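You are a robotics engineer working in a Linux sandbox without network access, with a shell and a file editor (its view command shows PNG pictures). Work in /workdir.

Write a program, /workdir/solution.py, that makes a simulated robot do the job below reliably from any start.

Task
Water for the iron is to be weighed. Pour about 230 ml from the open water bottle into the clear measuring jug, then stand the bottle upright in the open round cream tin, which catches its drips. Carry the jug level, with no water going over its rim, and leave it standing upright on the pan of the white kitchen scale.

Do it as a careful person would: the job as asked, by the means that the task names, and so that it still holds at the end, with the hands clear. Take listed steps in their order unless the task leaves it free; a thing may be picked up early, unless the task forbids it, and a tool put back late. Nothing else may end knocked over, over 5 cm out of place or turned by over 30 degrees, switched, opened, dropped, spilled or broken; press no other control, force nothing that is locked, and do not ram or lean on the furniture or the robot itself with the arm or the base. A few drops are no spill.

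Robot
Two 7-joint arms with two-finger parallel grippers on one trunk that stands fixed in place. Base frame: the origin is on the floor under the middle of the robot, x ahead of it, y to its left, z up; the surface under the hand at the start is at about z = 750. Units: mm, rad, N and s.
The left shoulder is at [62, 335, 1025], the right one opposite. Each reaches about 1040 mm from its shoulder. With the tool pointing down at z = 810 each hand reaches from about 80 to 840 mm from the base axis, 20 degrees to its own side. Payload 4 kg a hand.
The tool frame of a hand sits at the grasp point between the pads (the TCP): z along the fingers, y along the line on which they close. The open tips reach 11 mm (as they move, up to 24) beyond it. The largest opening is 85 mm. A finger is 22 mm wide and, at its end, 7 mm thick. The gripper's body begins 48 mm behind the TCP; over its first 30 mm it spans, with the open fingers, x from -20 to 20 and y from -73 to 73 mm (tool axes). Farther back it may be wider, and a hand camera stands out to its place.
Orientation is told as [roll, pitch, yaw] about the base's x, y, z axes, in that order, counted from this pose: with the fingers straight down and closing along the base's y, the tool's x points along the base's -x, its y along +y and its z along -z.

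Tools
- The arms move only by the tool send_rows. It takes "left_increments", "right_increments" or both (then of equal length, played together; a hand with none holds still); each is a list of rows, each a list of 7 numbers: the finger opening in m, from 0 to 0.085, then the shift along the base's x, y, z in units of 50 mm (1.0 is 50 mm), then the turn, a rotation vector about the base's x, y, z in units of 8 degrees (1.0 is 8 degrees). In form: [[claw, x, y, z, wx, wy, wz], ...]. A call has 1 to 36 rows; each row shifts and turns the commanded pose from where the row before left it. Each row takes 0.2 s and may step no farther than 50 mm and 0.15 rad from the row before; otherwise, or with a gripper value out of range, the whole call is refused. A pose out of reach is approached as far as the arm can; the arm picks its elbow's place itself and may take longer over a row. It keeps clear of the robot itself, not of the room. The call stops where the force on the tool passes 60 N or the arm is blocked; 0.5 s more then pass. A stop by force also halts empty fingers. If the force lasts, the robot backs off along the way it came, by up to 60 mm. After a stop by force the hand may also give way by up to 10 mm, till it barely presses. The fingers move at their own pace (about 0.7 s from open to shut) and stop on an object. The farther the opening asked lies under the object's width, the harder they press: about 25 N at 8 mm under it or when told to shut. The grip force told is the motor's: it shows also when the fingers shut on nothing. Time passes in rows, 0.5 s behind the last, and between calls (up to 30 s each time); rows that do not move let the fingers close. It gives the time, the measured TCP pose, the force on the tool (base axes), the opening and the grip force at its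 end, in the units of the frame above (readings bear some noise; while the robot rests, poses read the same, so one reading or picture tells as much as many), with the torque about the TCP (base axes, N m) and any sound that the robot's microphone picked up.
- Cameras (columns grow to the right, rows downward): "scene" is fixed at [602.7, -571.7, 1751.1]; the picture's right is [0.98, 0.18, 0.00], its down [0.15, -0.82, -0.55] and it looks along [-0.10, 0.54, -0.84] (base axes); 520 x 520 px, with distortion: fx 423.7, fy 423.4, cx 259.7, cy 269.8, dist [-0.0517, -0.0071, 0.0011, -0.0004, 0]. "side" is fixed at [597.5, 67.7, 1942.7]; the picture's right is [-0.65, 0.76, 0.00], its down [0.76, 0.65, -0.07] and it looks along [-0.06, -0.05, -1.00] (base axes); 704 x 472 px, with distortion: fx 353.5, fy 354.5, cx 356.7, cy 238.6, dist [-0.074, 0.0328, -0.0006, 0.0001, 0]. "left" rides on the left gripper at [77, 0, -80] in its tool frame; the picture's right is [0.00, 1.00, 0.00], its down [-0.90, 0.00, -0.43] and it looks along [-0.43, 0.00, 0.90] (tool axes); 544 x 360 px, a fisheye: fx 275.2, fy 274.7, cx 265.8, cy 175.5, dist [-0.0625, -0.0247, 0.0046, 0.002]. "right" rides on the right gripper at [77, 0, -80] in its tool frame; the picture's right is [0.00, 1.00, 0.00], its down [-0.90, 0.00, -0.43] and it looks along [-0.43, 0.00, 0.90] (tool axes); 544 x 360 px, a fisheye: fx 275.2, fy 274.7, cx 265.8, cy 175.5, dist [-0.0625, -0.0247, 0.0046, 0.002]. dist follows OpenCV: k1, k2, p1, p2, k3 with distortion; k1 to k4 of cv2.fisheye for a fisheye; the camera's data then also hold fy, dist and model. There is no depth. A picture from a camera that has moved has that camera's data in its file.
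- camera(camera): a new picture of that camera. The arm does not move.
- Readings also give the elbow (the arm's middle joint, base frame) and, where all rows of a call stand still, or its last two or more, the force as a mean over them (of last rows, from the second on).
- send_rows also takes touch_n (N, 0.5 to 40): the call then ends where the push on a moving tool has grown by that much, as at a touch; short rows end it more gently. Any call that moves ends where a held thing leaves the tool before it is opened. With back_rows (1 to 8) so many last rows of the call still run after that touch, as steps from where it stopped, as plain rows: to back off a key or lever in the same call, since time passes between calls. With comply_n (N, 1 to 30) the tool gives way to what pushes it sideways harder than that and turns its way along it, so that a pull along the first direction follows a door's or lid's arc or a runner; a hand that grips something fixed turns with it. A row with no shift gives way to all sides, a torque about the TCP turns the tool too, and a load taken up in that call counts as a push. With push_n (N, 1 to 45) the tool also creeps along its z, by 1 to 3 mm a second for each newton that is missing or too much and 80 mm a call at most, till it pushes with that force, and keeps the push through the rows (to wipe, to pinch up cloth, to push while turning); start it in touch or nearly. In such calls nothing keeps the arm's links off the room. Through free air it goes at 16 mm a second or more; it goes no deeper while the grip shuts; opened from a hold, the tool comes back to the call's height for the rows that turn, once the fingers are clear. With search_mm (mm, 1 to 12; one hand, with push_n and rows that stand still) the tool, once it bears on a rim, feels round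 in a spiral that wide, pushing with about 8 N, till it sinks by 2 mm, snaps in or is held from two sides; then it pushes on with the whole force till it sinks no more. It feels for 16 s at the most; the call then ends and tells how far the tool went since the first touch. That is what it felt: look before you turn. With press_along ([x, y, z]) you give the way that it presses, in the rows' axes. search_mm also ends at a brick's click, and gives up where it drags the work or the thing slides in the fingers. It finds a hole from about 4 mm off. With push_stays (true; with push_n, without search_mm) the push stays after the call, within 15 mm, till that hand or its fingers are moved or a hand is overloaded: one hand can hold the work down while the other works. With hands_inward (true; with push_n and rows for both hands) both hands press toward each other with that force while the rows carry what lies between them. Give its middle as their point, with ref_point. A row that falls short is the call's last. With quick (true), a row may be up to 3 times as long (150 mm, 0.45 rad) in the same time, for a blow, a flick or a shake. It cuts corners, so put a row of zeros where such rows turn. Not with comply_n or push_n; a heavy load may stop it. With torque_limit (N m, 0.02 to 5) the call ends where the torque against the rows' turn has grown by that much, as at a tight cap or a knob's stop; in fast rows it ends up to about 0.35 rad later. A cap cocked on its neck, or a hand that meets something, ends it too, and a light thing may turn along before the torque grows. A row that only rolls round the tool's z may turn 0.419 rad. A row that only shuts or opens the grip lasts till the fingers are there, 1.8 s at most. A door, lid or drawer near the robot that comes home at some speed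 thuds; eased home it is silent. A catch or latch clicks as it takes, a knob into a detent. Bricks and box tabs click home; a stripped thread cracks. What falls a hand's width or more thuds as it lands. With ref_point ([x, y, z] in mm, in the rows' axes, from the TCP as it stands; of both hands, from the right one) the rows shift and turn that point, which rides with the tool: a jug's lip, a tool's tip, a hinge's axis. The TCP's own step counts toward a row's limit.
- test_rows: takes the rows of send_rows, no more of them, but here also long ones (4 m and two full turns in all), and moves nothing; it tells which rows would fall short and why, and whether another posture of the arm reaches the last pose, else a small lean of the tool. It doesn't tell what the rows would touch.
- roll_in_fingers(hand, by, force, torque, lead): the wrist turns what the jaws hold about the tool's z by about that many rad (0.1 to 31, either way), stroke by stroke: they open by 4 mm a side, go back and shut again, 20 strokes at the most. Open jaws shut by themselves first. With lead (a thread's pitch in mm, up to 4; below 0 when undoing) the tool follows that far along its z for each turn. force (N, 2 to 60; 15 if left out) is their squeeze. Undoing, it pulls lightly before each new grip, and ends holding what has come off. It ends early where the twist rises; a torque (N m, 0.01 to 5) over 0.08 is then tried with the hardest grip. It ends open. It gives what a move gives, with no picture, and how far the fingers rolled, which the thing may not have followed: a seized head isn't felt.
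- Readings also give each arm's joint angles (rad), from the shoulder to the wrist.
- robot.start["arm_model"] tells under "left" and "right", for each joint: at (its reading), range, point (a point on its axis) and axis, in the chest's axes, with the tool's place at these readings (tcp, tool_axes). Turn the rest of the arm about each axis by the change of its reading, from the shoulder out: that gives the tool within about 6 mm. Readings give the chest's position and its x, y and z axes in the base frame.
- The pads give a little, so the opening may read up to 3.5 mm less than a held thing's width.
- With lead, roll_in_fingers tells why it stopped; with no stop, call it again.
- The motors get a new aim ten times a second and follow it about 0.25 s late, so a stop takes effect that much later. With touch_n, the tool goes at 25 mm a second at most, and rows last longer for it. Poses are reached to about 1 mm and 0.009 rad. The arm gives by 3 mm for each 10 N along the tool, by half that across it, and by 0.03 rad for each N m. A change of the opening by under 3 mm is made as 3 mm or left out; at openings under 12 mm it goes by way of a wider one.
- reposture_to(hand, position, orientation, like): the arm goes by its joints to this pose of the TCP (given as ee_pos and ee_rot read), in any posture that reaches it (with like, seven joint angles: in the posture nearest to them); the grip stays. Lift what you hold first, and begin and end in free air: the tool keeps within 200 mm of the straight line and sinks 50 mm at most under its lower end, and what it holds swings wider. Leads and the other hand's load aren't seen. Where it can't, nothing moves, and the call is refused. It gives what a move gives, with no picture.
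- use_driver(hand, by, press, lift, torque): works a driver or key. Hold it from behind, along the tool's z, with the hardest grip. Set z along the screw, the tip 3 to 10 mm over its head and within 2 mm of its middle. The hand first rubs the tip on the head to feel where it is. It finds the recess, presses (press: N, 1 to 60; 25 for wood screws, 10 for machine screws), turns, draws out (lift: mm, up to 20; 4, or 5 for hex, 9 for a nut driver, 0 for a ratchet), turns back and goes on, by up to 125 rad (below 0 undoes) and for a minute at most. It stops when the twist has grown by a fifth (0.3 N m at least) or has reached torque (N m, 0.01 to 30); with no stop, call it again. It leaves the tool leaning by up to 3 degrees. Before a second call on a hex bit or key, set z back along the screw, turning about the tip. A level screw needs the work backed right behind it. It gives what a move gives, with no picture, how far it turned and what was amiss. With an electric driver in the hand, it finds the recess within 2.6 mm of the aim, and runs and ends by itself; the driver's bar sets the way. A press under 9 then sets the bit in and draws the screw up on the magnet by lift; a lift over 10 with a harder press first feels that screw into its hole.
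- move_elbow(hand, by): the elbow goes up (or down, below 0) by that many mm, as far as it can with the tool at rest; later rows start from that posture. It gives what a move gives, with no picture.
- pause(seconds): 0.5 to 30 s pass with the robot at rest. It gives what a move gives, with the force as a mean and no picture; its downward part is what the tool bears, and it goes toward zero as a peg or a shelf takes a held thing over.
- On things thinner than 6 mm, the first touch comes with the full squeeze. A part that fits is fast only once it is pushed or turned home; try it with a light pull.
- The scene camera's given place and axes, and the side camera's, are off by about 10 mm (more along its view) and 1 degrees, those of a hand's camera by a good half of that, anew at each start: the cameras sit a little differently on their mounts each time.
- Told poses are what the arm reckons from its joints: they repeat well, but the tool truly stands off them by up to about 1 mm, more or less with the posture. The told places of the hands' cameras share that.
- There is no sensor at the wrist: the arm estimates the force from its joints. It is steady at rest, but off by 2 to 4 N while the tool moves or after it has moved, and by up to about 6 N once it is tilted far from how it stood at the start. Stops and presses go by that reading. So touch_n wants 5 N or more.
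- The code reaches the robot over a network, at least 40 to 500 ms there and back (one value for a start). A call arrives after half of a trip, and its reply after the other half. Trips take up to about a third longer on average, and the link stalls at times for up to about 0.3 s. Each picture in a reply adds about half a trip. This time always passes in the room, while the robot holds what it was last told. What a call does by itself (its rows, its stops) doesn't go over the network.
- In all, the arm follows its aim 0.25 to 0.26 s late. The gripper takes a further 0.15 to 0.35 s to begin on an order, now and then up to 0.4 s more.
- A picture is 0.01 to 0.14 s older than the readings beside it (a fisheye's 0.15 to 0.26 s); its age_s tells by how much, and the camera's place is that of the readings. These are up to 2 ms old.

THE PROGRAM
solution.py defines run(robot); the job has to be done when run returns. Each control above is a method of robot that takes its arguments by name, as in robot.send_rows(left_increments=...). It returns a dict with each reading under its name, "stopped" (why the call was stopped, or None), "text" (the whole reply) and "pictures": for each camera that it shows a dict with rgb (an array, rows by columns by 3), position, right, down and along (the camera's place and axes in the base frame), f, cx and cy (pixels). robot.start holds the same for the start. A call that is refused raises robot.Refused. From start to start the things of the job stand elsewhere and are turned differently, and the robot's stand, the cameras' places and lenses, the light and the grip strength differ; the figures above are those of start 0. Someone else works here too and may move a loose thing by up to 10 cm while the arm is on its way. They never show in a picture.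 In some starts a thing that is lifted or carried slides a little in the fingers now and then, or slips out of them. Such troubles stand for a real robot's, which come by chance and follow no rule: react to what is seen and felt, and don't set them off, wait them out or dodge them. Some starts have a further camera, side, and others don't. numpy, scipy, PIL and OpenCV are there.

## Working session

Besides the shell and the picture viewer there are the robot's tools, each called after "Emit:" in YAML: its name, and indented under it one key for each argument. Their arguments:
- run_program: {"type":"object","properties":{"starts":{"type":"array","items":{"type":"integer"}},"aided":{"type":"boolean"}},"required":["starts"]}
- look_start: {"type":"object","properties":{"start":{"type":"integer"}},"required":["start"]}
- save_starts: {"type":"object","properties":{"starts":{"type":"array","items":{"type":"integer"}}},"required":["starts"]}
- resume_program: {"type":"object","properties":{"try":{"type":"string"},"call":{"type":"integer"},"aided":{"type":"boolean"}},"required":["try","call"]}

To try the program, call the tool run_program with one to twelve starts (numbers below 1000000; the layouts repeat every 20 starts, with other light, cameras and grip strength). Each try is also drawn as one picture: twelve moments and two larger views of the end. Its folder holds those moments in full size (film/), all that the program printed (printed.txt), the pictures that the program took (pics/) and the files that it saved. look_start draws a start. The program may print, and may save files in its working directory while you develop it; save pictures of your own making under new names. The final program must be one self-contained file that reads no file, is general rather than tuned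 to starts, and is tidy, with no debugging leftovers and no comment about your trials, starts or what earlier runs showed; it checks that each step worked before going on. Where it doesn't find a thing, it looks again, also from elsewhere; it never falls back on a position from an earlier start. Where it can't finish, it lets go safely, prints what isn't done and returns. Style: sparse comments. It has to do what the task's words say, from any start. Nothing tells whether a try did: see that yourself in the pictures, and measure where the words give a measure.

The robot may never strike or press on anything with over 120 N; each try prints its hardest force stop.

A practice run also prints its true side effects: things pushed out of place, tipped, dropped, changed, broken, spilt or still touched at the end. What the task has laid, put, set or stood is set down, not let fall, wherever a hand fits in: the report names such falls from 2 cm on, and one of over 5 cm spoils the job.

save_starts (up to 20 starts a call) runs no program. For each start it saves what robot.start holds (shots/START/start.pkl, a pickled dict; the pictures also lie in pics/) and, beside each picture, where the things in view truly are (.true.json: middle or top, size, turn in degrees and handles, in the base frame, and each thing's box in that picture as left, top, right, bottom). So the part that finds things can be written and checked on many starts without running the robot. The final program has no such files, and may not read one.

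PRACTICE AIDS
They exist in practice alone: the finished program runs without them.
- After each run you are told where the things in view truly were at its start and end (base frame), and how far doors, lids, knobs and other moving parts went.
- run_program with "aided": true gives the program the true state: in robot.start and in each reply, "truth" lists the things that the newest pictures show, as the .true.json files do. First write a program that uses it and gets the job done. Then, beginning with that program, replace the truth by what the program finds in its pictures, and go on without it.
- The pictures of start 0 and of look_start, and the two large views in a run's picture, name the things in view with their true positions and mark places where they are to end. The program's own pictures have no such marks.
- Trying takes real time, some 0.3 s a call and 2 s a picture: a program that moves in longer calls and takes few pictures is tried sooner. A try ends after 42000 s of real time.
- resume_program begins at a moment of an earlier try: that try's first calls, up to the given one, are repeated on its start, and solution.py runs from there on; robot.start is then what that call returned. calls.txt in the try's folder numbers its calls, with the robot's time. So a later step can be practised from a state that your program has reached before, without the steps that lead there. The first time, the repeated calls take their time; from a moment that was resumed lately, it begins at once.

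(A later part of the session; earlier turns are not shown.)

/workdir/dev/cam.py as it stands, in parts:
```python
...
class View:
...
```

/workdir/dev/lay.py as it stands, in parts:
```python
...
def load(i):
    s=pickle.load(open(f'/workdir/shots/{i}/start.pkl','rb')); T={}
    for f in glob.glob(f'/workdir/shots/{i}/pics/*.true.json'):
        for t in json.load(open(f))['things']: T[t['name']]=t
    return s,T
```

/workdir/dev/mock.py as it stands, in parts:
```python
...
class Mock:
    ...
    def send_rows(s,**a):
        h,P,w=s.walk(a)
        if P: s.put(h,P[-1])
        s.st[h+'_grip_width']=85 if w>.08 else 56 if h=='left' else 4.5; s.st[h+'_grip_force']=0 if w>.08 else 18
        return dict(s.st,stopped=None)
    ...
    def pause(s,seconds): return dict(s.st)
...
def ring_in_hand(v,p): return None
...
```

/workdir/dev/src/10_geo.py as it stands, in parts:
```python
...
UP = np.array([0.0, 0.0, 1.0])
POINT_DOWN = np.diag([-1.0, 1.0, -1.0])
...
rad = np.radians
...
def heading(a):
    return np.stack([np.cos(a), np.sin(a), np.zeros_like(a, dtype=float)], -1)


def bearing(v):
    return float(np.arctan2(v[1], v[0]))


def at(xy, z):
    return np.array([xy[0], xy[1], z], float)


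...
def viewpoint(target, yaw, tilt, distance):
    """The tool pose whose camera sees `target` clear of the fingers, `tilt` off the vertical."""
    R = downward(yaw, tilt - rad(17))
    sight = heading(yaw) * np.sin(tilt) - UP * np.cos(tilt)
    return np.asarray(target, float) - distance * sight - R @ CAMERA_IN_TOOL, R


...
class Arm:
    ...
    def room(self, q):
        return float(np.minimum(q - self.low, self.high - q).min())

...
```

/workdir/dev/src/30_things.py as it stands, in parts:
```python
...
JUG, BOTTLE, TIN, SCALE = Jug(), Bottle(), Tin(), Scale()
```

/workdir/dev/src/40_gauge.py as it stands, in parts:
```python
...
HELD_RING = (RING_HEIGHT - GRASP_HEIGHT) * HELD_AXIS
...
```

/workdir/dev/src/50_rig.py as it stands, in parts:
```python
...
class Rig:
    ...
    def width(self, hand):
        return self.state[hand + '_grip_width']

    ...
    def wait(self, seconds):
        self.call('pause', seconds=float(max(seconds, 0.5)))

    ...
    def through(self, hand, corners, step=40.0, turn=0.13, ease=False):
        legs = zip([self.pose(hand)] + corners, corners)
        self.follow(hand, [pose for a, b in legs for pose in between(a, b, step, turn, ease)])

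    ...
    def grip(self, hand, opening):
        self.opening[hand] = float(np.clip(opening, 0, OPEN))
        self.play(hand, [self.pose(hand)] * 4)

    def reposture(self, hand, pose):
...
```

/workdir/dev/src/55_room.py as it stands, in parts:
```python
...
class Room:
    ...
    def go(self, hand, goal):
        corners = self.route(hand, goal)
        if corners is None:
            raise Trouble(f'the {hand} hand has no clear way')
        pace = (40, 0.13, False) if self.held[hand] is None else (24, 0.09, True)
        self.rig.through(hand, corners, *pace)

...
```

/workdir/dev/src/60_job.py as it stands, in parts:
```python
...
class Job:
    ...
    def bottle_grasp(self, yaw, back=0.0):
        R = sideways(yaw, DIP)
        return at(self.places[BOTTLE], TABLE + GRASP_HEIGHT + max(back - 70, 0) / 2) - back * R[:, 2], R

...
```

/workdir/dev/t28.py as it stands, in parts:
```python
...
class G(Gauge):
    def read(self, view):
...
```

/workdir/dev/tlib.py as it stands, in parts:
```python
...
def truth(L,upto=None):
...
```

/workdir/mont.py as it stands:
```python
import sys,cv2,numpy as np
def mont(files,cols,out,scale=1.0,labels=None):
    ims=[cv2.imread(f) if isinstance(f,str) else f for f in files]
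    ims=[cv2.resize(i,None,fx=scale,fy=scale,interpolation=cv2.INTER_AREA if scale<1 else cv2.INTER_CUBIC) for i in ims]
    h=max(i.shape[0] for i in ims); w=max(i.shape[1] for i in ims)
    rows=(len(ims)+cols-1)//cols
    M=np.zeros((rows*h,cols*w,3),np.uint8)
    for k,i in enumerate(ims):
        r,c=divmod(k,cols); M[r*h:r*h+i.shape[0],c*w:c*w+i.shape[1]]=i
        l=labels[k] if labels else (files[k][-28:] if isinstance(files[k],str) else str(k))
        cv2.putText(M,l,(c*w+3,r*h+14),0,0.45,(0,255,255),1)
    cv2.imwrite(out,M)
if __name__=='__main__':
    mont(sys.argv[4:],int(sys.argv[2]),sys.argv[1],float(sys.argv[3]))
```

View /workdir/v/a.png

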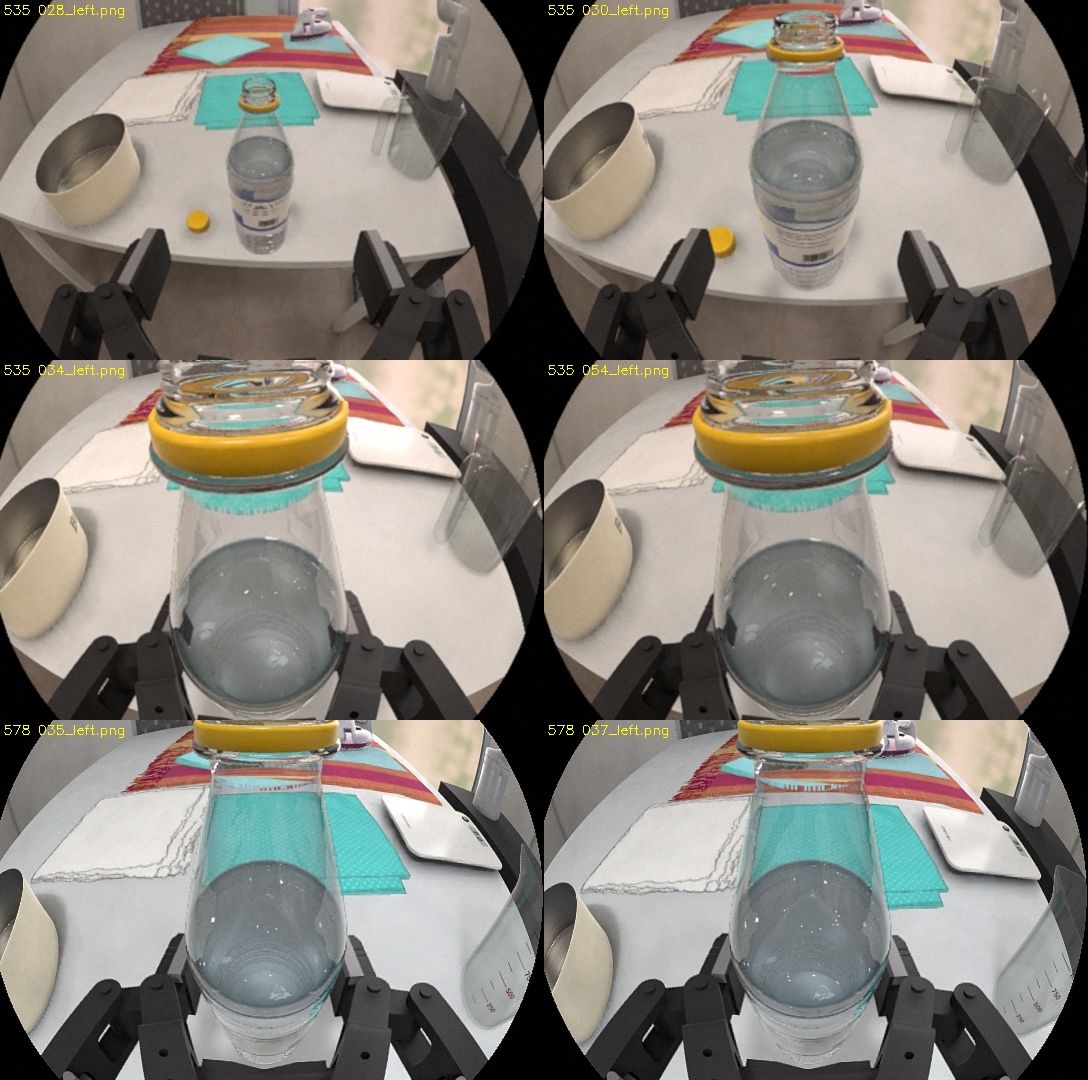

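```bash
cd /workdir; cat > solution.py <<'E'
def run(robot):
    s = robot.start
    print({k: s[k] for k in ('t', 'left_ee_pos', 'left_ee_rot', 'left_force', 'left_torque', 'left_grip_width', 'left_grip_force')})
    r = robot.pause(seconds=1.0)
    print({k: r[k] for k in ('t', 'left_force', 'left_torque', 'left_grip_width', 'left_grip_force')})
E
```

```text
(no output)
```

Emit:
resume_program:
  try: "026_start578"
  call: 28

```text
start 578: the program ran to its end; ended at 69 s after 1 calls; force stops 0; side effects: water bottle broken; water bottle is still touched; picture: runs/027_start578/film.png
truly, at the start (base frame, mm): water bottle middle [649.0, 169.0, 856.0], turned -84.0 degrees; measuring jug middle [401.0, 170.0, 822.0], turned 120.0 degrees; button tin top [970.0, 177.0, 754.0], turned 145.0 degrees; kitchen scale pan top [378.0, -120.0, 768.0], turned -90.0 degrees; kitchen scale middle [360.0, -120.0, 759.0], turned -90.0 degrees; kitchen scale tare button middle [274.0, -175.0, 769.0], slid to -0.0 (shut 0.0, open 2.0)
truly, at the end (base frame, mm): water bottle middle [650.0, 169.0, 857.0], turned -84.0 degrees; measuring jug middle [401.0, 170.0, 822.0], turned 120.0 degrees; button tin top [970.0, 177.0, 754.0], turned 145.0 degrees; kitchen scale pan top [378.0, -120.0, 768.0], turned -90.0 degrees; lid middle [670.0, 250.0, 756.0], turned -90.0 degrees; dotted square middle [615.0, -84.0, 751.0], its own corners [[493.0, 20.0, 750.0], [516.0, -215.0, 751.0], [752.0, -183.0, 751.0], [701.0, 42.0, 750.0]], 100% lying open; dotted square middle [615.0, -87.0, 753.0], its own corners [[494.0, 15.0, 752.0], [513.0, -213.0, 754.0], [750.0, -188.0, 753.0], [703.0, 36.0, 752.0]], 100% lying open; top dotted square middle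 [616.0, -93.0, 755.0], its own corners [[478.0, -6.0, 754.0], [510.0, -207.0, 755.0], [750.0, -182.0, 755.0], [729.0, 25.0, 753.0]], 100% lying open; dotted square middle [615.0, -88.0, 752.0], its own corners [[494.0, 16.0, 751.0], [517.0, -219.0, 752.0], [753.0, -188.0, 752.0], [698.0, 39.0, 751.0]], 100% lying open; dotted square middle [617.0, -95.0, 754.0], its own corners [[480.0, -7.0, 753.0], [510.0, -211.0, 754.0], [751.0, -187.0, 754.0], [728.0, 24.0, 752.0]], 100% lying open; dotted square middle [617.0, -97.0, 753.0], its own corners [[479.0, -5.0, 751.0], [510.0, -217.0, 753.0], [752.0, -191.0, 753.0], [728.0, 25.0, 751.0]], 100% lying open; dotted square middle [616.0, -97.0, 750.0], its own corners [[481.0, -4.0, 750.0], [506.0, -219.0, 750.0], [751.0, -192.0, 750.0], [726.0, 26.0, 750.0]], 100% lying open; dotted square middle [616.0, -98.0, 752.0], its own corners [[479.0, -7.0, 751.0], [508.0, -221.0, 752.0], [748.0, -190.0, 751.0], [727.0, 24.0, 751.0]], 100% lying open; button tin middle [970.0, 177.0, 792.0], turned 145.0 degrees; muslin square middle [888.0, -107.0, 752.0], its own corners [[758.0, 12.0, 752.0], [748.0, -232.0, 750.0], [1007.0, -236.0, 752.0], [1044.0, 30.0, 751.0]], 100% lying open; muslin square middle [891.0, -111.0, 750.0], its own corners [[747.0, 8.0, 750.0], [754.0, -235.0, 750.0], [1016.0, -240.0, 750.0], [1053.0, 27.0, 751.0]], 100% lying open
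truly, parts that move: kitchen scale tare button slides from 0 (shut) to 2 (open) mm: -0 at the start, -0 to -0 on the way, -0 at the end; iron filler flap turns from 0 (shut) to 100 (open) degrees: -0 at the start, -0 to -0 on the way, -0 at the end; iron steam knob turns from 0 (shut) to 90 (open) degrees: 0 at the start, 0 to 0 on the way, 0 at the end; iron spray button slides from 0 (shut) to 5 (open) mm: -0 at the start, -0 to -0 on the way, -0 at the end
{'t': 67.6, 'left_ee_pos': [649.1, 172.4, 861.7], 'left_ee_rot': [-0.005, 1.189, 1.608], 'left_force': [1.0, -2.7, 3.0], 'left_torque': [0.34, -0.02, 0.22], 'left_grip_width': 54.1, 'left_grip_force': 14.5}
{'t': 69.3, 'left_force': [1.0, -2.6, 3.4], 'left_torque': [0.33, -0.02, 0.23], 'left_grip_width': 53.8, 'left_grip_force': 15.0}
```

Emit:
resume_program:
  try: "026_start535"
  call: 28

```text
start 535: the program ran to its end; ended at 56 s after 1 calls; force stops 0; side effects: water bottle is still touched; picture: runs/028_start535/film.png
truly, at the start (base frame, mm): water bottle middle [583.0, 162.0, 856.0], turned 77.0 degrees; measuring jug middle [330.0, 13.0, 822.0], turned 12.0 degrees; button tin top [891.0, 85.0, 754.0], turned -37.0 degrees; kitchen scale pan top [378.0, -220.0, 768.0], turned -90.0 degrees; kitchen scale middle [360.0, -220.0, 759.0], turned -90.0 degrees; kitchen scale tare button middle [274.0, -275.0, 769.0], slid to -0.0 (shut 0.0, open 2.0); top dotted square middle [616.0, -193.0, 755.0], its own corners [[478.0, -106.0, 754.0], [510.0, -307.0, 755.0], [750.0, -282.0, 755.0], [729.0, -75.0, 753.0]], 100% lying open; dotted square middle [615.0, -187.0, 753.0], its own corners [[494.0, -85.0, 752.0], [513.0, -313.0, 754.0], [750.0, -288.0, 753.0],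 [703.0, -64.0, 752.0]], 100% lying open; dotted square middle [617.0, -195.0, 754.0], its own corners [[480.0, -107.0, 753.0], [510.0, -311.0, 754.0], [751.0, -287.0, 754.0], [728.0, -76.0, 752.0]], 100% lying open; dotted square middle [615.0, -188.0, 752.0], its own corners [[494.0, -84.0, 751.0], [517.0, -319.0, 752.0], [753.0, -288.0, 752.0], [698.0, -61.0, 751.0]], 100% lying open; dotted square middle [615.0, -184.0, 751.0], its own corners [[493.0, -80.0, 750.0], [516.0, -315.0, 751.0], [752.0, -283.0, 751.0], [701.0, -58.0, 750.0]], 100% lying open; dotted square middle [617.0, -197.0, 753.0], its own corners [[479.0, -105.0, 751.0], [510.0, -317.0, 753.0], [752.0, -291.0, 753.0], [728.0, -75.0, 751.0]], 100% lying open; dotted square middle [616.0, -198.0, 752.0], its own corners [[479.0, -107.0, 751.0], [508.0, -321.0, 752.0], [748.0, -290.0, 751.0], [727.0, -76.0, 751.0]], 100% lying open; dotted square middle [616.0, -197.0, 750.0], its own corners [[481.0, -104.0, 750.0], [506.0, -319.0, 750.0], [751.0, -292.0, 750.0], [726.0, -74.0, 750.0]], 100% lying open
truly, at the end (base frame, mm): water bottle middle [585.0, 161.0, 857.0], turned 78.0 degrees; measuring jug middle [330.0, 13.0, 822.0], turned 12.0 degrees; button tin top [891.0, 85.0, 754.0], turned -37.0 degrees; kitchen scale pan top [378.0, -220.0, 768.0], turned -90.0 degrees; lid middle [670.0, 150.0, 756.0], turned -90.0 degrees; button tin middle [891.0, 85.0, 792.0], turned -37.0 degrees; dotted square middle [615.0, -184.0, 751.0], its own corners [[493.0, -80.0, 750.0], [516.0, -315.0, 751.0], [752.0, -283.0, 751.0], [701.0, -58.0, 750.0]], 100% lying open; dotted square middle [615.0, -187.0, 753.0], its own corners [[494.0, -85.0, 752.0], [513.0, -313.0, 754.0], [750.0, -288.0, 753.0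], [703.0, -64.0, 752.0]], 100% lying open; dotted square middle [615.0, -188.0, 752.0], its own corners [[494.0, -84.0, 751.0], [517.0, -319.0, 752.0], [753.0, -288.0, 752.0], [698.0, -61.0, 751.0]], 100% lying open; top dotted square middle [616.0, -193.0, 755.0], its own corners [[478.0, -106.0, 754.0], [510.0, -307.0, 755.0], [750.0, -282.0, 755.0], [729.0, -75.0, 753.0]], 100% lying open; dotted square middle [617.0, -195.0, 754.0], its own corners [[480.0, -107.0, 753.0], [510.0, -311.0, 754.0], [751.0, -287.0, 754.0], [728.0, -76.0, 752.0]], 100% lying open; dotted square middle [617.0, -197.0, 753.0], its own corners [[479.0, -105.0, 751.0], [510.0, -317.0, 753.0], [752.0, -291.0, 753.0], [728.0, -75.0, 751.0]], 100% lying open; dotted square middle [616.0, -197.0, 750.0], its own corners [[481.0, -104.0, 750.0], [506.0, -319.0, 750.0], [751.0, -292.0, 750.0], [726.0, -74.0, 750.0]], 100% lying open; dotted square middle [616.0, -198.0, 752.0], its own corners [[479.0, -107.0, 751.0], [508.0, -321.0, 752.0], [748.0, -290.0, 751.0], [727.0, -76.0, 751.0]], 100% lying open; kitchen scale middle [360.0, -220.0, 759.0], turned -90.0 degrees; kitchen scale tare button middle [274.0, -275.0, 769.0], slid to -0.0 (shut 0.0, open 2.0)
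truly, parts that move: kitchen scale tare button slides from 0 (shut) to 2 (open) mm: -0 at the start, -0 to -0 on the way, -0 at the end
{'t': 54.4, 'left_ee_pos': [585.2, 154.2, 861.5], 'left_ee_rot': [-0.009, 1.183, 1.602], 'left_force': [0.4, 1.9, 1.5], 'left_torque': [0.06, 0.18, -0.23], 'left_grip_width': 54.8, 'left_grip_force': 21.2}
{'t': 56.0, 'left_force': [0.2, 1.9, 1.5], 'left_torque': [0.06, 0.17, -0.2], 'left_grip_width': 54.8, 'left_grip_force': 21.7}
```

```bash
cd /workdir/dev
cat > t31.py <<'E'
exec(open('tlib.py').read())
for d in sorted(glob.glob('../runs/01[2-4]_*')+glob.glob('../runs/025_*')):
    L=pickle.load(open(d+'/log.pkl','rb'))
    for i,l in enumerate(L):
        r=l['r']
        if l['cam']=='left' and r['left_grip_width']<66:
            p=np.array(r['left_ee_pos']); R=Rotation.from_euler('xyz',r['left_ee_rot']).as_matrix()@POINT_DOWN
            ring=ring_in_hand(View(l['pic'],l['mount']),(p,R)); t=truth(L[:i]).get('bottle'); t2=truth(L[:i+1]).get('bottle'); f=heading(bearing(R[:,2])); s=np.cross(UP,f)
            o=ring-HELD_RING
            print(d[8:].ljust(13),r['left_grip_width'],r['left_grip_force'],'ring off: fwd %.1f side %.1f up %.1f'%(R@o@f,R@o@s,(R@o)[2]),'| true fwd %.1f side %.1f, after %.1f'%((t-p)@f,(t-p)@s,(t2-p)@f) if t is not None else '','| mount',l['mount'][:3],np.degrees(l['mount'][3:]))
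            break
E
python3 t31.py
cat > ../solution.py <<'E'
def run(robot):
    for w in (68, 65, 62, 59, 56, 53, 50):
        r = robot.send_rows(left_increments=[[w / 1000, 0, 0, 0, 0, 0, 0]] * 3)
        print(w, {k: r[k] for k in ('t', 'left_force', 'left_grip_width', 'left_grip_force')})
    print([t for t in robot.camera(camera='left')['truth'] if 'bottle' in t['name']])
E
```

```text
012_start0    56.0 14.7 ring off: fwd 7.4 side 0.2 up -4.0 | true fwd 4.8 side -1.3, after 5.8 | mount [-6.8 -2.1 -5.2] [ 0.3 -0.2 -0.3]
012_start2    56.1 20.1 ring off: fwd 10.8 side -4.6 up -5.0 | true fwd 3.7 side 2.2, after 4.9 | mount [  4.7   2.9 -10.3] [-0.1  0.  -0.3]Traceback (most recent call last):
  File "/workdir/dev/t31.py", line 9, in <module>
    o=ring-HELD_RING
      ~~~~^~~~~~~~~~
TypeError: unsupported operand type(s) for -: 'NoneType' and 'float'
```

Emit:
resume_program:
  try: "026_start578"
  call: 27
  aided: true

```text
start 578: the program ran to its end; ended at 77 s after 8 calls; force stops 0; side effects: water bottle broken; water bottle is still touched; picture: runs/029_start578/film.png
truly, at the start (base frame, mm): water bottle middle [649.0, 169.0, 856.0], turned -84.0 degrees; measuring jug middle [401.0, 170.0, 822.0], turned 120.0 degrees; button tin top [970.0, 177.0, 754.0], turned 145.0 degrees; kitchen scale pan top [378.0, -120.0, 768.0], turned -90.0 degrees; kitchen scale middle [360.0, -120.0, 759.0], turned -90.0 degrees; kitchen scale tare button middle [274.0, -175.0, 769.0], slid to -0.0 (shut 0.0, open 2.0)
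truly, at the end (base frame, mm): water bottle middle [649.0, 168.0, 857.0], turned -83.0 degrees; measuring jug middle [401.0, 170.0, 822.0], turned 120.0 degrees; button tin top [970.0, 177.0, 754.0], turned 145.0 degrees; kitchen scale pan top [378.0, -120.0, 768.0], turned -90.0 degrees; lid middle [670.0, 250.0, 756.0], turned -90.0 degrees; dotted square middle [615.0, -84.0, 751.0], its own corners [[493.0, 20.0, 750.0], [516.0, -215.0, 751.0], [752.0, -183.0, 751.0], [701.0, 42.0, 750.0]], 100% lying open; dotted square middle [615.0, -87.0, 753.0], its own corners [[494.0, 15.0, 752.0], [513.0, -213.0, 754.0], [750.0, -188.0, 753.0], [703.0, 36.0, 752.0]], 100% lying open; top dotted square middle [616.0, -93.0, 755.0], its own corners [[478.0, -6.0, 754.0], [510.0, -207.0, 755.0], [750.0, -182.0, 755.0], [729.0, 25.0, 753.0]], 100% lying open; dotted square middle [615.0, -88.0, 752.0], its own corners [[494.0, 16.0, 751.0], [517.0, -219.0, 752.0], [753.0, -188.0, 752.0], [698.0, 39.0, 751.0]], 100% lying open; dotted square middle [617.0, -95.0, 754.0], its own corners [[480.0, -7.0, 753.0], [510.0, -211.0, 754.0], [751.0, -187.0, 754.0], [728.0, 24.0, 752.0]], 100% lying open; dotted square middle [617.0, -97.0, 753.0], its own corners [[479.0, -5.0, 751.0], [510.0, -217.0, 753.0], [752.0, -191.0, 753.0], [728.0, 25.0, 751.0]], 100% lying open; dotted square middle [616.0, -97.0, 750.0], its own corners [[481.0, -4.0, 750.0], [506.0, -219.0, 750.0], [751.0, -192.0, 750.0], [726.0, 26.0, 750.0]], 100% lying open; dotted square middle [616.0, -98.0, 752.0], its own corners [[479.0, -7.0, 751.0], [508.0, -221.0, 752.0], [748.0, -190.0, 751.0], [727.0, 24.0, 751.0]], 100% lying open; button tin middle [970.0, 177.0, 792.0], turned 145.0 degrees; muslin square middle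 [888.0, -107.0, 752.0], its own corners [[758.0, 12.0, 752.0], [748.0, -232.0, 750.0], [1007.0, -236.0, 752.0], [1044.0, 30.0, 751.0]], 100% lying open; muslin square middle [891.0, -111.0, 750.0], its own corners [[747.0, 8.0, 750.0], [754.0, -235.0, 750.0], [1016.0, -240.0, 750.0], [1053.0, 27.0, 751.0]], 100% lying open
truly, parts that move: kitchen scale tare button slides from 0 (shut) to 2 (open) mm: -0 at the start, -0 to -0 on the way, -0 at the end; iron filler flap turns from 0 (shut) to 100 (open) degrees: -0 at the start, -0 to -0 on the way, -0 at the end; iron steam knob turns from 0 (shut) to 90 (open) degrees: 0 at the start, 0 to 0 on the way, 0 at the end; iron spray button slides from 0 (shut) to 5 (open) mm: -0 at the start, -0 to -0 on the way, -0 at the end
68 {'t': 66.7, 'left_force': [1.2, -2.8, 1.1], 'left_grip_width': 68.5, 'left_grip_force': 0.0}
65 {'t': 68.0, 'left_force': [1.1, -2.8, 1.1], 'left_grip_width': 65.3, 'left_grip_force': 0.1}
62 {'t': 69.2, 'left_force': [0.4, -2.9, 1.4], 'left_grip_width': 62.7, 'left_grip_force': 1.7}
59 {'t': 71.3, 'left_force': [2.2, -3.2, 0.3], 'left_grip_width': 60.2, 'left_grip_force': 2.5}
56 {'t': 73.0, 'left_force': [1.8, -2.8, 0.8], 'left_grip_width': 57.9, 'left_grip_force': 7.9}
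53 {'t': 74.9, 'left_force': [1.7, -3.2, 0.6], 'left_grip_width': 56.3, 'left_grip_force': 14.1}
50 {'t': 77.0, 'left_force': [2.1, -2.0, 0.5], 'left_grip_width': 53.8, 'left_grip_force': 16.4}
[{'name': 'water bottle', 'centre': [649.0, 168.0, 857.0], 'size': [64.0, 64.0, 213.0], 'yaw': -83.0, 'tilt': 0, 'foot_top_z': [750.0, 963.0]}]
```

```bash
cd /workdir/dev; sed -i 's/o=ring-HELD_RING/o=(ring-HELD_RING) if ring is not None else np.zeros(3)*np.nan/' t31.py; python3 t31.py | cut -d'|' -f1,2
cat > ../solution.py <<'E'
def run(robot):
    for w in (53, 70, 53):
        r = robot.send_rows(left_increments=[[w / 1000, 0, 0, 0, 0, 0, 0]] * 4)
        print(w, {k: r[k] for k in ('t', 'left_force', 'left_grip_width', 'left_grip_force')})
    r = robot.send_rows(left_increments=[[0.053, 0, 0, 0.1, 0, 0, 0]] * 5)
    print({k: r[k] for k in ('t', 'left_force', 'left_grip_width', 'left_grip_force')})
    r = robot.pause(seconds=3.0)
    print({k: r[k] for k in ('t', 'left_force', 'left_grip_width', 'left_grip_force')})
    print([t for t in robot.camera(camera='left')['truth'] if 'bottle' in t['name']])
E
```

```text
012_start0    56.0 14.7 ring off: fwd 7.4 side 0.2 up -4.0 | true fwd 4.8 side -1.3, after 5.8 
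012_start2    56.1 20.1 ring off: fwd 10.8 side -4.6 up -5.0 | true fwd 3.7 side 2.2, after 4.9 
012_start4    56.6 16.7 ring off: fwd nan side nan up nan | true fwd 3.2 side 2.0, after 4.1 
012_start5    56.8 16.6 ring off: fwd nan side nan up nan | true fwd 7.2 side 1.1, after 9.0 
012_start6    53.6 16.7 ring off: fwd 9.3 side -4.4 up -5.2 | true fwd 3.3 side 1.1, after 4.3 
012_start7    57.4 19.5 ring off: fwd 5.3 side -3.3 up -1.2 | true fwd 5.2 side 1.5, after 7.0 
013_start10   56.7 19.2 ring off: fwd 4.0 side -0.8 up -2.0 | true fwd -0.3 side 0.7, after 0.7 
013_start11   57.0 12.8 ring off: fwd 9.7 side 0.7 up -4.4 | true fwd 4.3 side -1.0, after 5.1 
013_start12   56.5 18.1 ring off: fwd 6.1 side -1.5 up -2.7 | true fwd 3.0 side 0.3, after 4.0 
013_start6    53.6 16.3 ring off: fwd 14.4 side -3.5 up -6.2 | true fwd 5.1 side 1.8, after 6.0 
013_start8    54.9 17.4 ring off: fwd 6.6 side -3.4 up -3.8 | true fwd -4.3 side 2.4, after -3.4 
013_start9    58.0 18.5 ring off: fwd 6.1 side -7.3 up -3.2 | true fwd 4.6 side 4.0, after 6.4 
014_start13   54.4 15.8 ring off: fwd nan side nan up nan | true fwd 6.4 side -0.0, after 6.4 
014_start14   57.3 20.4 ring off: fwd 3.0 side -0.1 up -0.8 | true fwd -2.0 side -0.4, after -1.0 
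014_start15   56.4 14.9 ring off: fwd 9.5 side -3.3 up -3.9 | true fwd 4.6 side 1.6, after 5.5 
014_start16   54.0 17.8 ring off: fwd nan side nan up nan | true fwd 3.9 side 0.4, after 4.9 
014_start17   57.5 18.7 ring off: fwd 9.1 side -4.4 up -3.7 | true fwd 4.0 side 2.0, after 4.9 
014_start18   55.7 19.0 ring off: fwd 10.7 side -2.4 up -5.3 | true fwd 6.5 side 0.4, after 7.5 
014_start19   54.3 17.8 ring off: fwd 15.3 side 2.8 up -7.5 | true fwd 7.1 side -1.4, after 8.1 
014_start6    54.1 16.8 ring off: fwd 7.3 side -2.5 up -3.5 | true fwd -0.2 side 0.2, after -0.2 
025_start13   54.4 15.7 ring off: fwd nan side nan up nan  | mount [2.1 6.8 5.4] [-0.   0.1 -0.1]
025_start309  56.8 25.8 ring off: fwd 10.2 side 1.3 up -5.2  | mount [ 6.3 -0.4 -6.1] [-0.1 -0.6  0.4]
```

Emit:
resume_program:
  try: "026_start578"
  call: 27
  aided: true

```text
start 578: the program ran to its end; ended at 78 s after 6 calls; force stops 0; side effects: water bottle is still touched; picture: runs/030_start578/film.png
truly, at the start (base frame, mm): water bottle middle [649.0, 169.0, 856.0], turned -84.0 degrees; measuring jug middle [401.0, 170.0, 822.0], turned 120.0 degrees; button tin top [970.0, 177.0, 754.0], turned 145.0 degrees; kitchen scale pan top [378.0, -120.0, 768.0], turned -90.0 degrees; kitchen scale middle [360.0, -120.0, 759.0], turned -90.0 degrees; kitchen scale tare button middle [274.0, -175.0, 769.0], slid to -0.0 (shut 0.0, open 2.0)
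truly, at the end (base frame, mm): water bottle middle [650.0, 168.0, 881.0], turned -83.0 degrees; measuring jug middle [401.0, 170.0, 822.0], turned 120.0 degrees; button tin top [970.0, 177.0, 754.0], turned 145.0 degrees; kitchen scale pan top [378.0, -120.0, 768.0], turned -90.0 degrees; lid middle [670.0, 250.0, 756.0], turned -90.0 degrees; dotted square middle [615.0, -84.0, 751.0], its own corners [[493.0, 20.0, 750.0], [516.0, -215.0, 751.0], [752.0, -183.0, 751.0], [701.0, 42.0, 750.0]], 100% lying open; dotted square middle [615.0, -87.0, 753.0], its own corners [[494.0, 15.0, 752.0], [513.0, -213.0, 754.0], [750.0, -188.0, 753.0], [703.0, 36.0, 752.0]], 100% lying open; top dotted square middle [616.0, -93.0, 755.0], its own corners [[478.0, -6.0, 754.0], [510.0, -207.0, 755.0], [750.0, -182.0, 755.0], [729.0, 25.0, 753.0]], 100% lying open; dotted square middle [615.0, -88.0, 752.0], its own corners [[494.0, 16.0, 751.0], [517.0, -219.0, 752.0], [753.0, -188.0, 752.0], [698.0, 39.0, 751.0]], 100% lying open; dotted square middle [617.0, -95.0, 754.0], its own corners [[480.0, -7.0, 753.0], [510.0, -211.0, 754.0], [751.0, -187.0, 754.0], [728.0, 24.0, 752.0]], 100% lying open; dotted square middle [617.0, -97.0, 753.0], its own corners [[479.0, -5.0, 751.0], [510.0, -217.0, 753.0], [752.0, -191.0, 753.0], [728.0, 25.0, 751.0]], 100% lying open; dotted square middle [616.0, -97.0, 750.0], its own corners [[481.0, -4.0, 750.0], [506.0, -219.0, 750.0], [751.0, -192.0, 750.0], [726.0, 26.0, 750.0]], 100% lying open; dotted square middle [616.0, -98.0, 752.0], its own corners [[479.0, -7.0, 751.0], [508.0, -221.0, 752.0], [748.0, -190.0, 751.0], [727.0, 24.0, 751.0]], 100% lying open; button tin middle [970.0, 177.0, 792.0], turned 145.0 degrees; muslin square middle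 [888.0, -107.0, 752.0], its own corners [[758.0, 12.0, 752.0], [748.0, -232.0, 750.0], [1007.0, -236.0, 752.0], [1044.0, 30.0, 751.0]], 100% lying open; kitchen scale middle [360.0, -120.0, 759.0], turned -90.0 degrees
truly, parts that move: kitchen scale tare button slides from 0 (shut) to 2 (open) mm: -0 at the start, -0 to -0 on the way, -0 at the end
53 {'t': 67.5, 'left_force': [1.6, -3.0, 1.7], 'left_grip_width': 56.3, 'left_grip_force': 15.6}
70 {'t': 69.4, 'left_force': [1.5, -3.3, 1.6], 'left_grip_width': 70.1, 'left_grip_force': 0.0}
53 {'t': 72.1, 'left_force': [1.7, -2.5, 4.2], 'left_grip_width': 56.3, 'left_grip_force': 14.9}
{'t': 73.7, 'left_force': [1.8, -1.4, -4.5], 'left_grip_width': 56.0, 'left_grip_force': 14.2}
{'t': 77.3, 'left_force': [1.9, -1.4, -4.4], 'left_grip_width': 56.0, 'left_grip_force': 15.0}
[{'name': 'water bottle', 'centre': [650.0, 168.0, 881.0], 'size': [64.0, 64.0, 213.0], 'yaw': -83.0, 'tilt': 0, 'foot_top_z': [774.0, 987.0]}]
```

```bash
cd /workdir/runs; for d in 008_start1 010_start1 011_start8 012_start0 013_start6 014_start6; do echo "== $d"; grep -n "BOTTLE_GRIP\|grip('left'" $d/solution.py | head -6; done; for d in 008_* 009_* 01[0-4]_* 025_*; do echo $d $(grep -o "left .*w[56][0-9.]*/[0-9.]*" $d/moves.txt 2>/dev/null | grep -o "w[56].*" | awk 'NR<=2||NR%6==0' | tr '\n' ' ') $(grep -h SLIDE $d/notes.txt | tr -s ' ' | tr '\n' ';'); done
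```

```text
== 008_start1
840:DIP, GRASP_HEIGHT, BOTTLE_GRIP = rad(22), 111.0, 53.0
901:                    rig.grip('left', BOTTLE_GRIP)
904:                    rig.grip('left', OPEN)
913:        if ring is None or norm(ring - expected) > 13 or self.rig.width('left') < BOTTLE_GRIP + 1.5:
936:        if self.rig.width('left') < BOTTLE_GRIP + 1:
== 010_start1
873:DIP, GRASP_HEIGHT, BOTTLE_GRIP = rad(22), 111.0, 50.5
933:        rig.grip('left', BOTTLE_GRIP)
== 011_start8
873:DIP, GRASP_HEIGHT, BOTTLE_GRIP = rad(22), 111.0, 50.5
933:        rig.grip('left', BOTTLE_GRIP)
== 012_start0
887:DIP, GRASP_HEIGHT, BOTTLE_GRIP = rad(22), 111.0, 50.5
947:        rig.grip('left', BOTTLE_GRIP)
== 013_start6
552:DIP, GRASP_HEIGHT, BOTTLE_GRIP = rad(22), 111.0, 50.5
948:        rig.grip('left', BOTTLE_GRIP)
== 014_start6
556:DIP, GRASP_HEIGHT, BOTTLE_GRIP = rad(22), 111.0, 50.5
962:        rig.grip('left', BOTTLE_GRIP)
008_start1 w57.2/14.8 w57.2/14.9 w56.4/13.4 w56.4/13.4 w56.4/11.4 pic 13 SLIDE [-4.1 -0.1 -1.1];pic 25 SLIDE [-8.2 0. -2.3];pic 26 SLIDE [-5.5 0. -5.9];
009_start1
010_start1 w55.6/15.5 w55.6/15.6 w55.1/16.4 w55.1/16.7 w54.3/14.7 pic 10 SLIDE [-2.5 -0.2 3.7];pic 27 SLIDE [-5.8 -0. -5.1];
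010_start3 w56.8/16.8 w56.8/16.4 w56.8/16.5 w56.8/16.1 w56.8/15.6
011_start8
012_start0 w56.0/14.7 w56.0/14.0 w56.4/15.0 w56.4/15.0 w56.4/13.7 w56.0/14.4
012_start2 w56.1/20.1 w55.8/18.3 w56.1/18.9 w56.1/18.4 w56.1/19.4 w56.1/18.4 pic 10 SLIDE [-1.8 -0.2 2. ];pic 12 SLIDE [-0.4 0. 4.1];pic 13 SLIDE [-0.3 0. 3.2];pic 19 SLIDE [-0.1 0. 0.8];pic 21 SLIDE [-0.1 0. 0.4];pic 25 SLIDE [-0.1 0. 1. ];pic 30 SLIDE [-1. 0. -7.2];pic 31 SLIDE [ 1.4 0. -2.6];
012_start4 w56.6/16.7 w56.6/15.7 w57.4/16.8 w56.6/16.2 w56.6/16.5 pic 13 SLIDE [-0.7 0.1 4.3];pic 17 SLIDE [-0.2 0. 2.4];pic 30 SLIDE [-0.9 0. -6. ];
012_start5 w56.8/16.6 w56.3/15.9 w55.7/14.2 w56.0/14.8 w55.7/13.9 w55.7/13.4 pic 22 SLIDE [-6. -0.3 -2.7];
012_start6 w53.6/16.7 w53.6/16.0 w54.1/16.4 w53.6/16.3 w53.6/15.7 w53.6/15.5 pic 13 SLIDE [-3. 0.3 8.8];pic 15 SLIDE [-1. -0. 2.5];pic 17 SLIDE [-1.1 0. 5.3];pic 19 SLIDE [-2.1 0. 8. ];pic 21 SLIDE [-2.6 0. 7.5];pic 25 SLIDE [-2.6 0. 10.2];pic 30 SLIDE [-1.9 0. 0.3];pic 31 SLIDE [ 0.1 0. -1.4];
012_start7 w57.4/19.5 w57.7/16.6 w56.2/13.5 w57.0/14.8 w57.0/14.6 w56.2/13.7 pic 12 SLIDE [-4.2 0. -0.2];pic 13 SLIDE [-3.7 -0. -0.3];pic 18 SLIDE [ 1.1 0. -2.1];
013_start10 w56.7/19.2 w56.4/18.5 w56.7/19.1 w56.7/19.1 w56.7/18.9 w56.4/18.3
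013_start11 w57.0/12.8 w56.2/13.0 w57.0/13.0 w56.2/12.6 w56.2/12.5 w56.2/11.9 pic 12 SLIDE [-8.4 0.4 -4. ];pic 33 SLIDE [-8.9 -0.8 -4.3];
013_start12 w56.5/18.1 w56.2/17.5 w56.5/18.7 w56.5/18.1 w56.2/17.0
013_start6 w53.6/16.3 w53.6/15.7 w53.6/15.5 w53.6/15.3 pic 12 SLIDE [-8.2 0.4 -8.2];
013_start8 w54.9/17.4 w54.3/17.2 w54.9/18.1 w54.9/17.0 w54.9/16.7 w54.3/16.4
013_start9 w58.0/18.5 w57.6/17.9 w57.6/17.8 w58.0/18.5 w58.0/17.7 w58.0/15.2 pic 34 SLIDE [-2.4 -1.6 -4.2];
014_start13 w54.4/15.8 w54.1/14.9 w54.1/15.2 w54.4/16.5 w54.4/16.2 w54.4/15.7 w54.4/15.8 w54.1/15.1 pic 20 SLIDE [-27.4 -1.8 -18.3];pic 41 SLIDE [-6.4 -1.2 -4.2];
014_start14 w57.3/20.4 w57.3/19.7 w57.3/21.2 w57.3/20.5 w57.3/20.3 w57.3/20.2
014_start15 w56.4/14.9 w56.4/14.9 w56.4/15.4 w56.4/15.4 w56.4/15.5 pic 12 SLIDE [-7.2 0.1 -7.4];pic 28 SLIDE [-5.3 -0.5 0.3];
014_start16 w54.0/17.8 w53.2/15.5 w54.0/15.2 w53.6/15.0 w53.6/14.0 w53.2/13.3 pic 34 SLIDE [-9.7 -0.2 -3.2];
014_start17 w57.5/18.7 w57.2/18.6 w57.2/18.3 w57.5/18.9 w57.5/17.6 w57.2/18.4
014_start18 w55.7/19.0 w55.7/17.8 w55.7/19.3 w55.7/18.7 w55.2/17.5 pic 28 SLIDE [-2.2 -0.7 -3.2];
014_start19 w54.3/17.8 w54.0/17.5 w54.3/17.6 w54.3/17.9 w54.0/17.0 pic 28 SLIDE [-5.3 -0.1 -2.3];pic 29 SLIDE [-4.8 -0.2 -2.1];
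014_start6 w54.1/16.8 w53.6/15.6 w53.3/15.8 w53.3/15.7 w53.3/15.3 w53.3/14.6 pic 13 SLIDE [-7.2 0.3 2. ];pic 33 SLIDE [ 1.5 -1. -3.6];pic 34 SLIDE [-16.7 1.4 -6.1];
025_start13 w54.4/15.7 w54.1/14.5 w54.4/16.0 w54.4/15.7 w54.4/15.7 w54.1/14.2 pic 38 SLIDE [-11.6 0.4 -5.7];
025_start309 w56.8/25.8 w56.8/25.6 w56.8/21.1 w56.8/21.3 w56.0/18.5 pic 31 SLIDE [-8. -0.4 -6.9];grep: 009_start1/notes.txt: No such file or directory
```

```bash
cd /workdir/dev; cat > probe_grip.py <<'E'


def run(robot):
    job = Job(robot); rig, room = job.rig, job.room
    t = [t for t in robot.start['truth'] if t['name'] == 'water bottle'][0]
    job.places[BOTTLE] = at(t['centre'], 0)
    yaw = rad(-88)
    rig.reposture('left', viewpoint(at((580, 40), 800), rad(95), rad(-30), 440))
    room.go('left', job.bottle_grasp(yaw, 150))
    rig.through('left', [job.bottle_grasp(yaw, 70), job.bottle_grasp(yaw, 4)], 20)
    out = []
    for w in SEQUENCE:
        rig.grip('left', w)
        f = [rig.state['left_grip_force']]
        rig.wait(0.5); f.append(rig.state['left_grip_force'])
        out.append('%g:%.1f/%.1f' % (w, rig.width('left'), np.mean(f)))
    print(' '.join(out))
SEQUENCE = (65, 62, 59, 56, 53, 50, 47, 44, 50, 56, 62, 68, 62, 56, 53, 50)
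E
cat src/*.py probe_grip.py > ../solution.py
```

```text
(no output)
```

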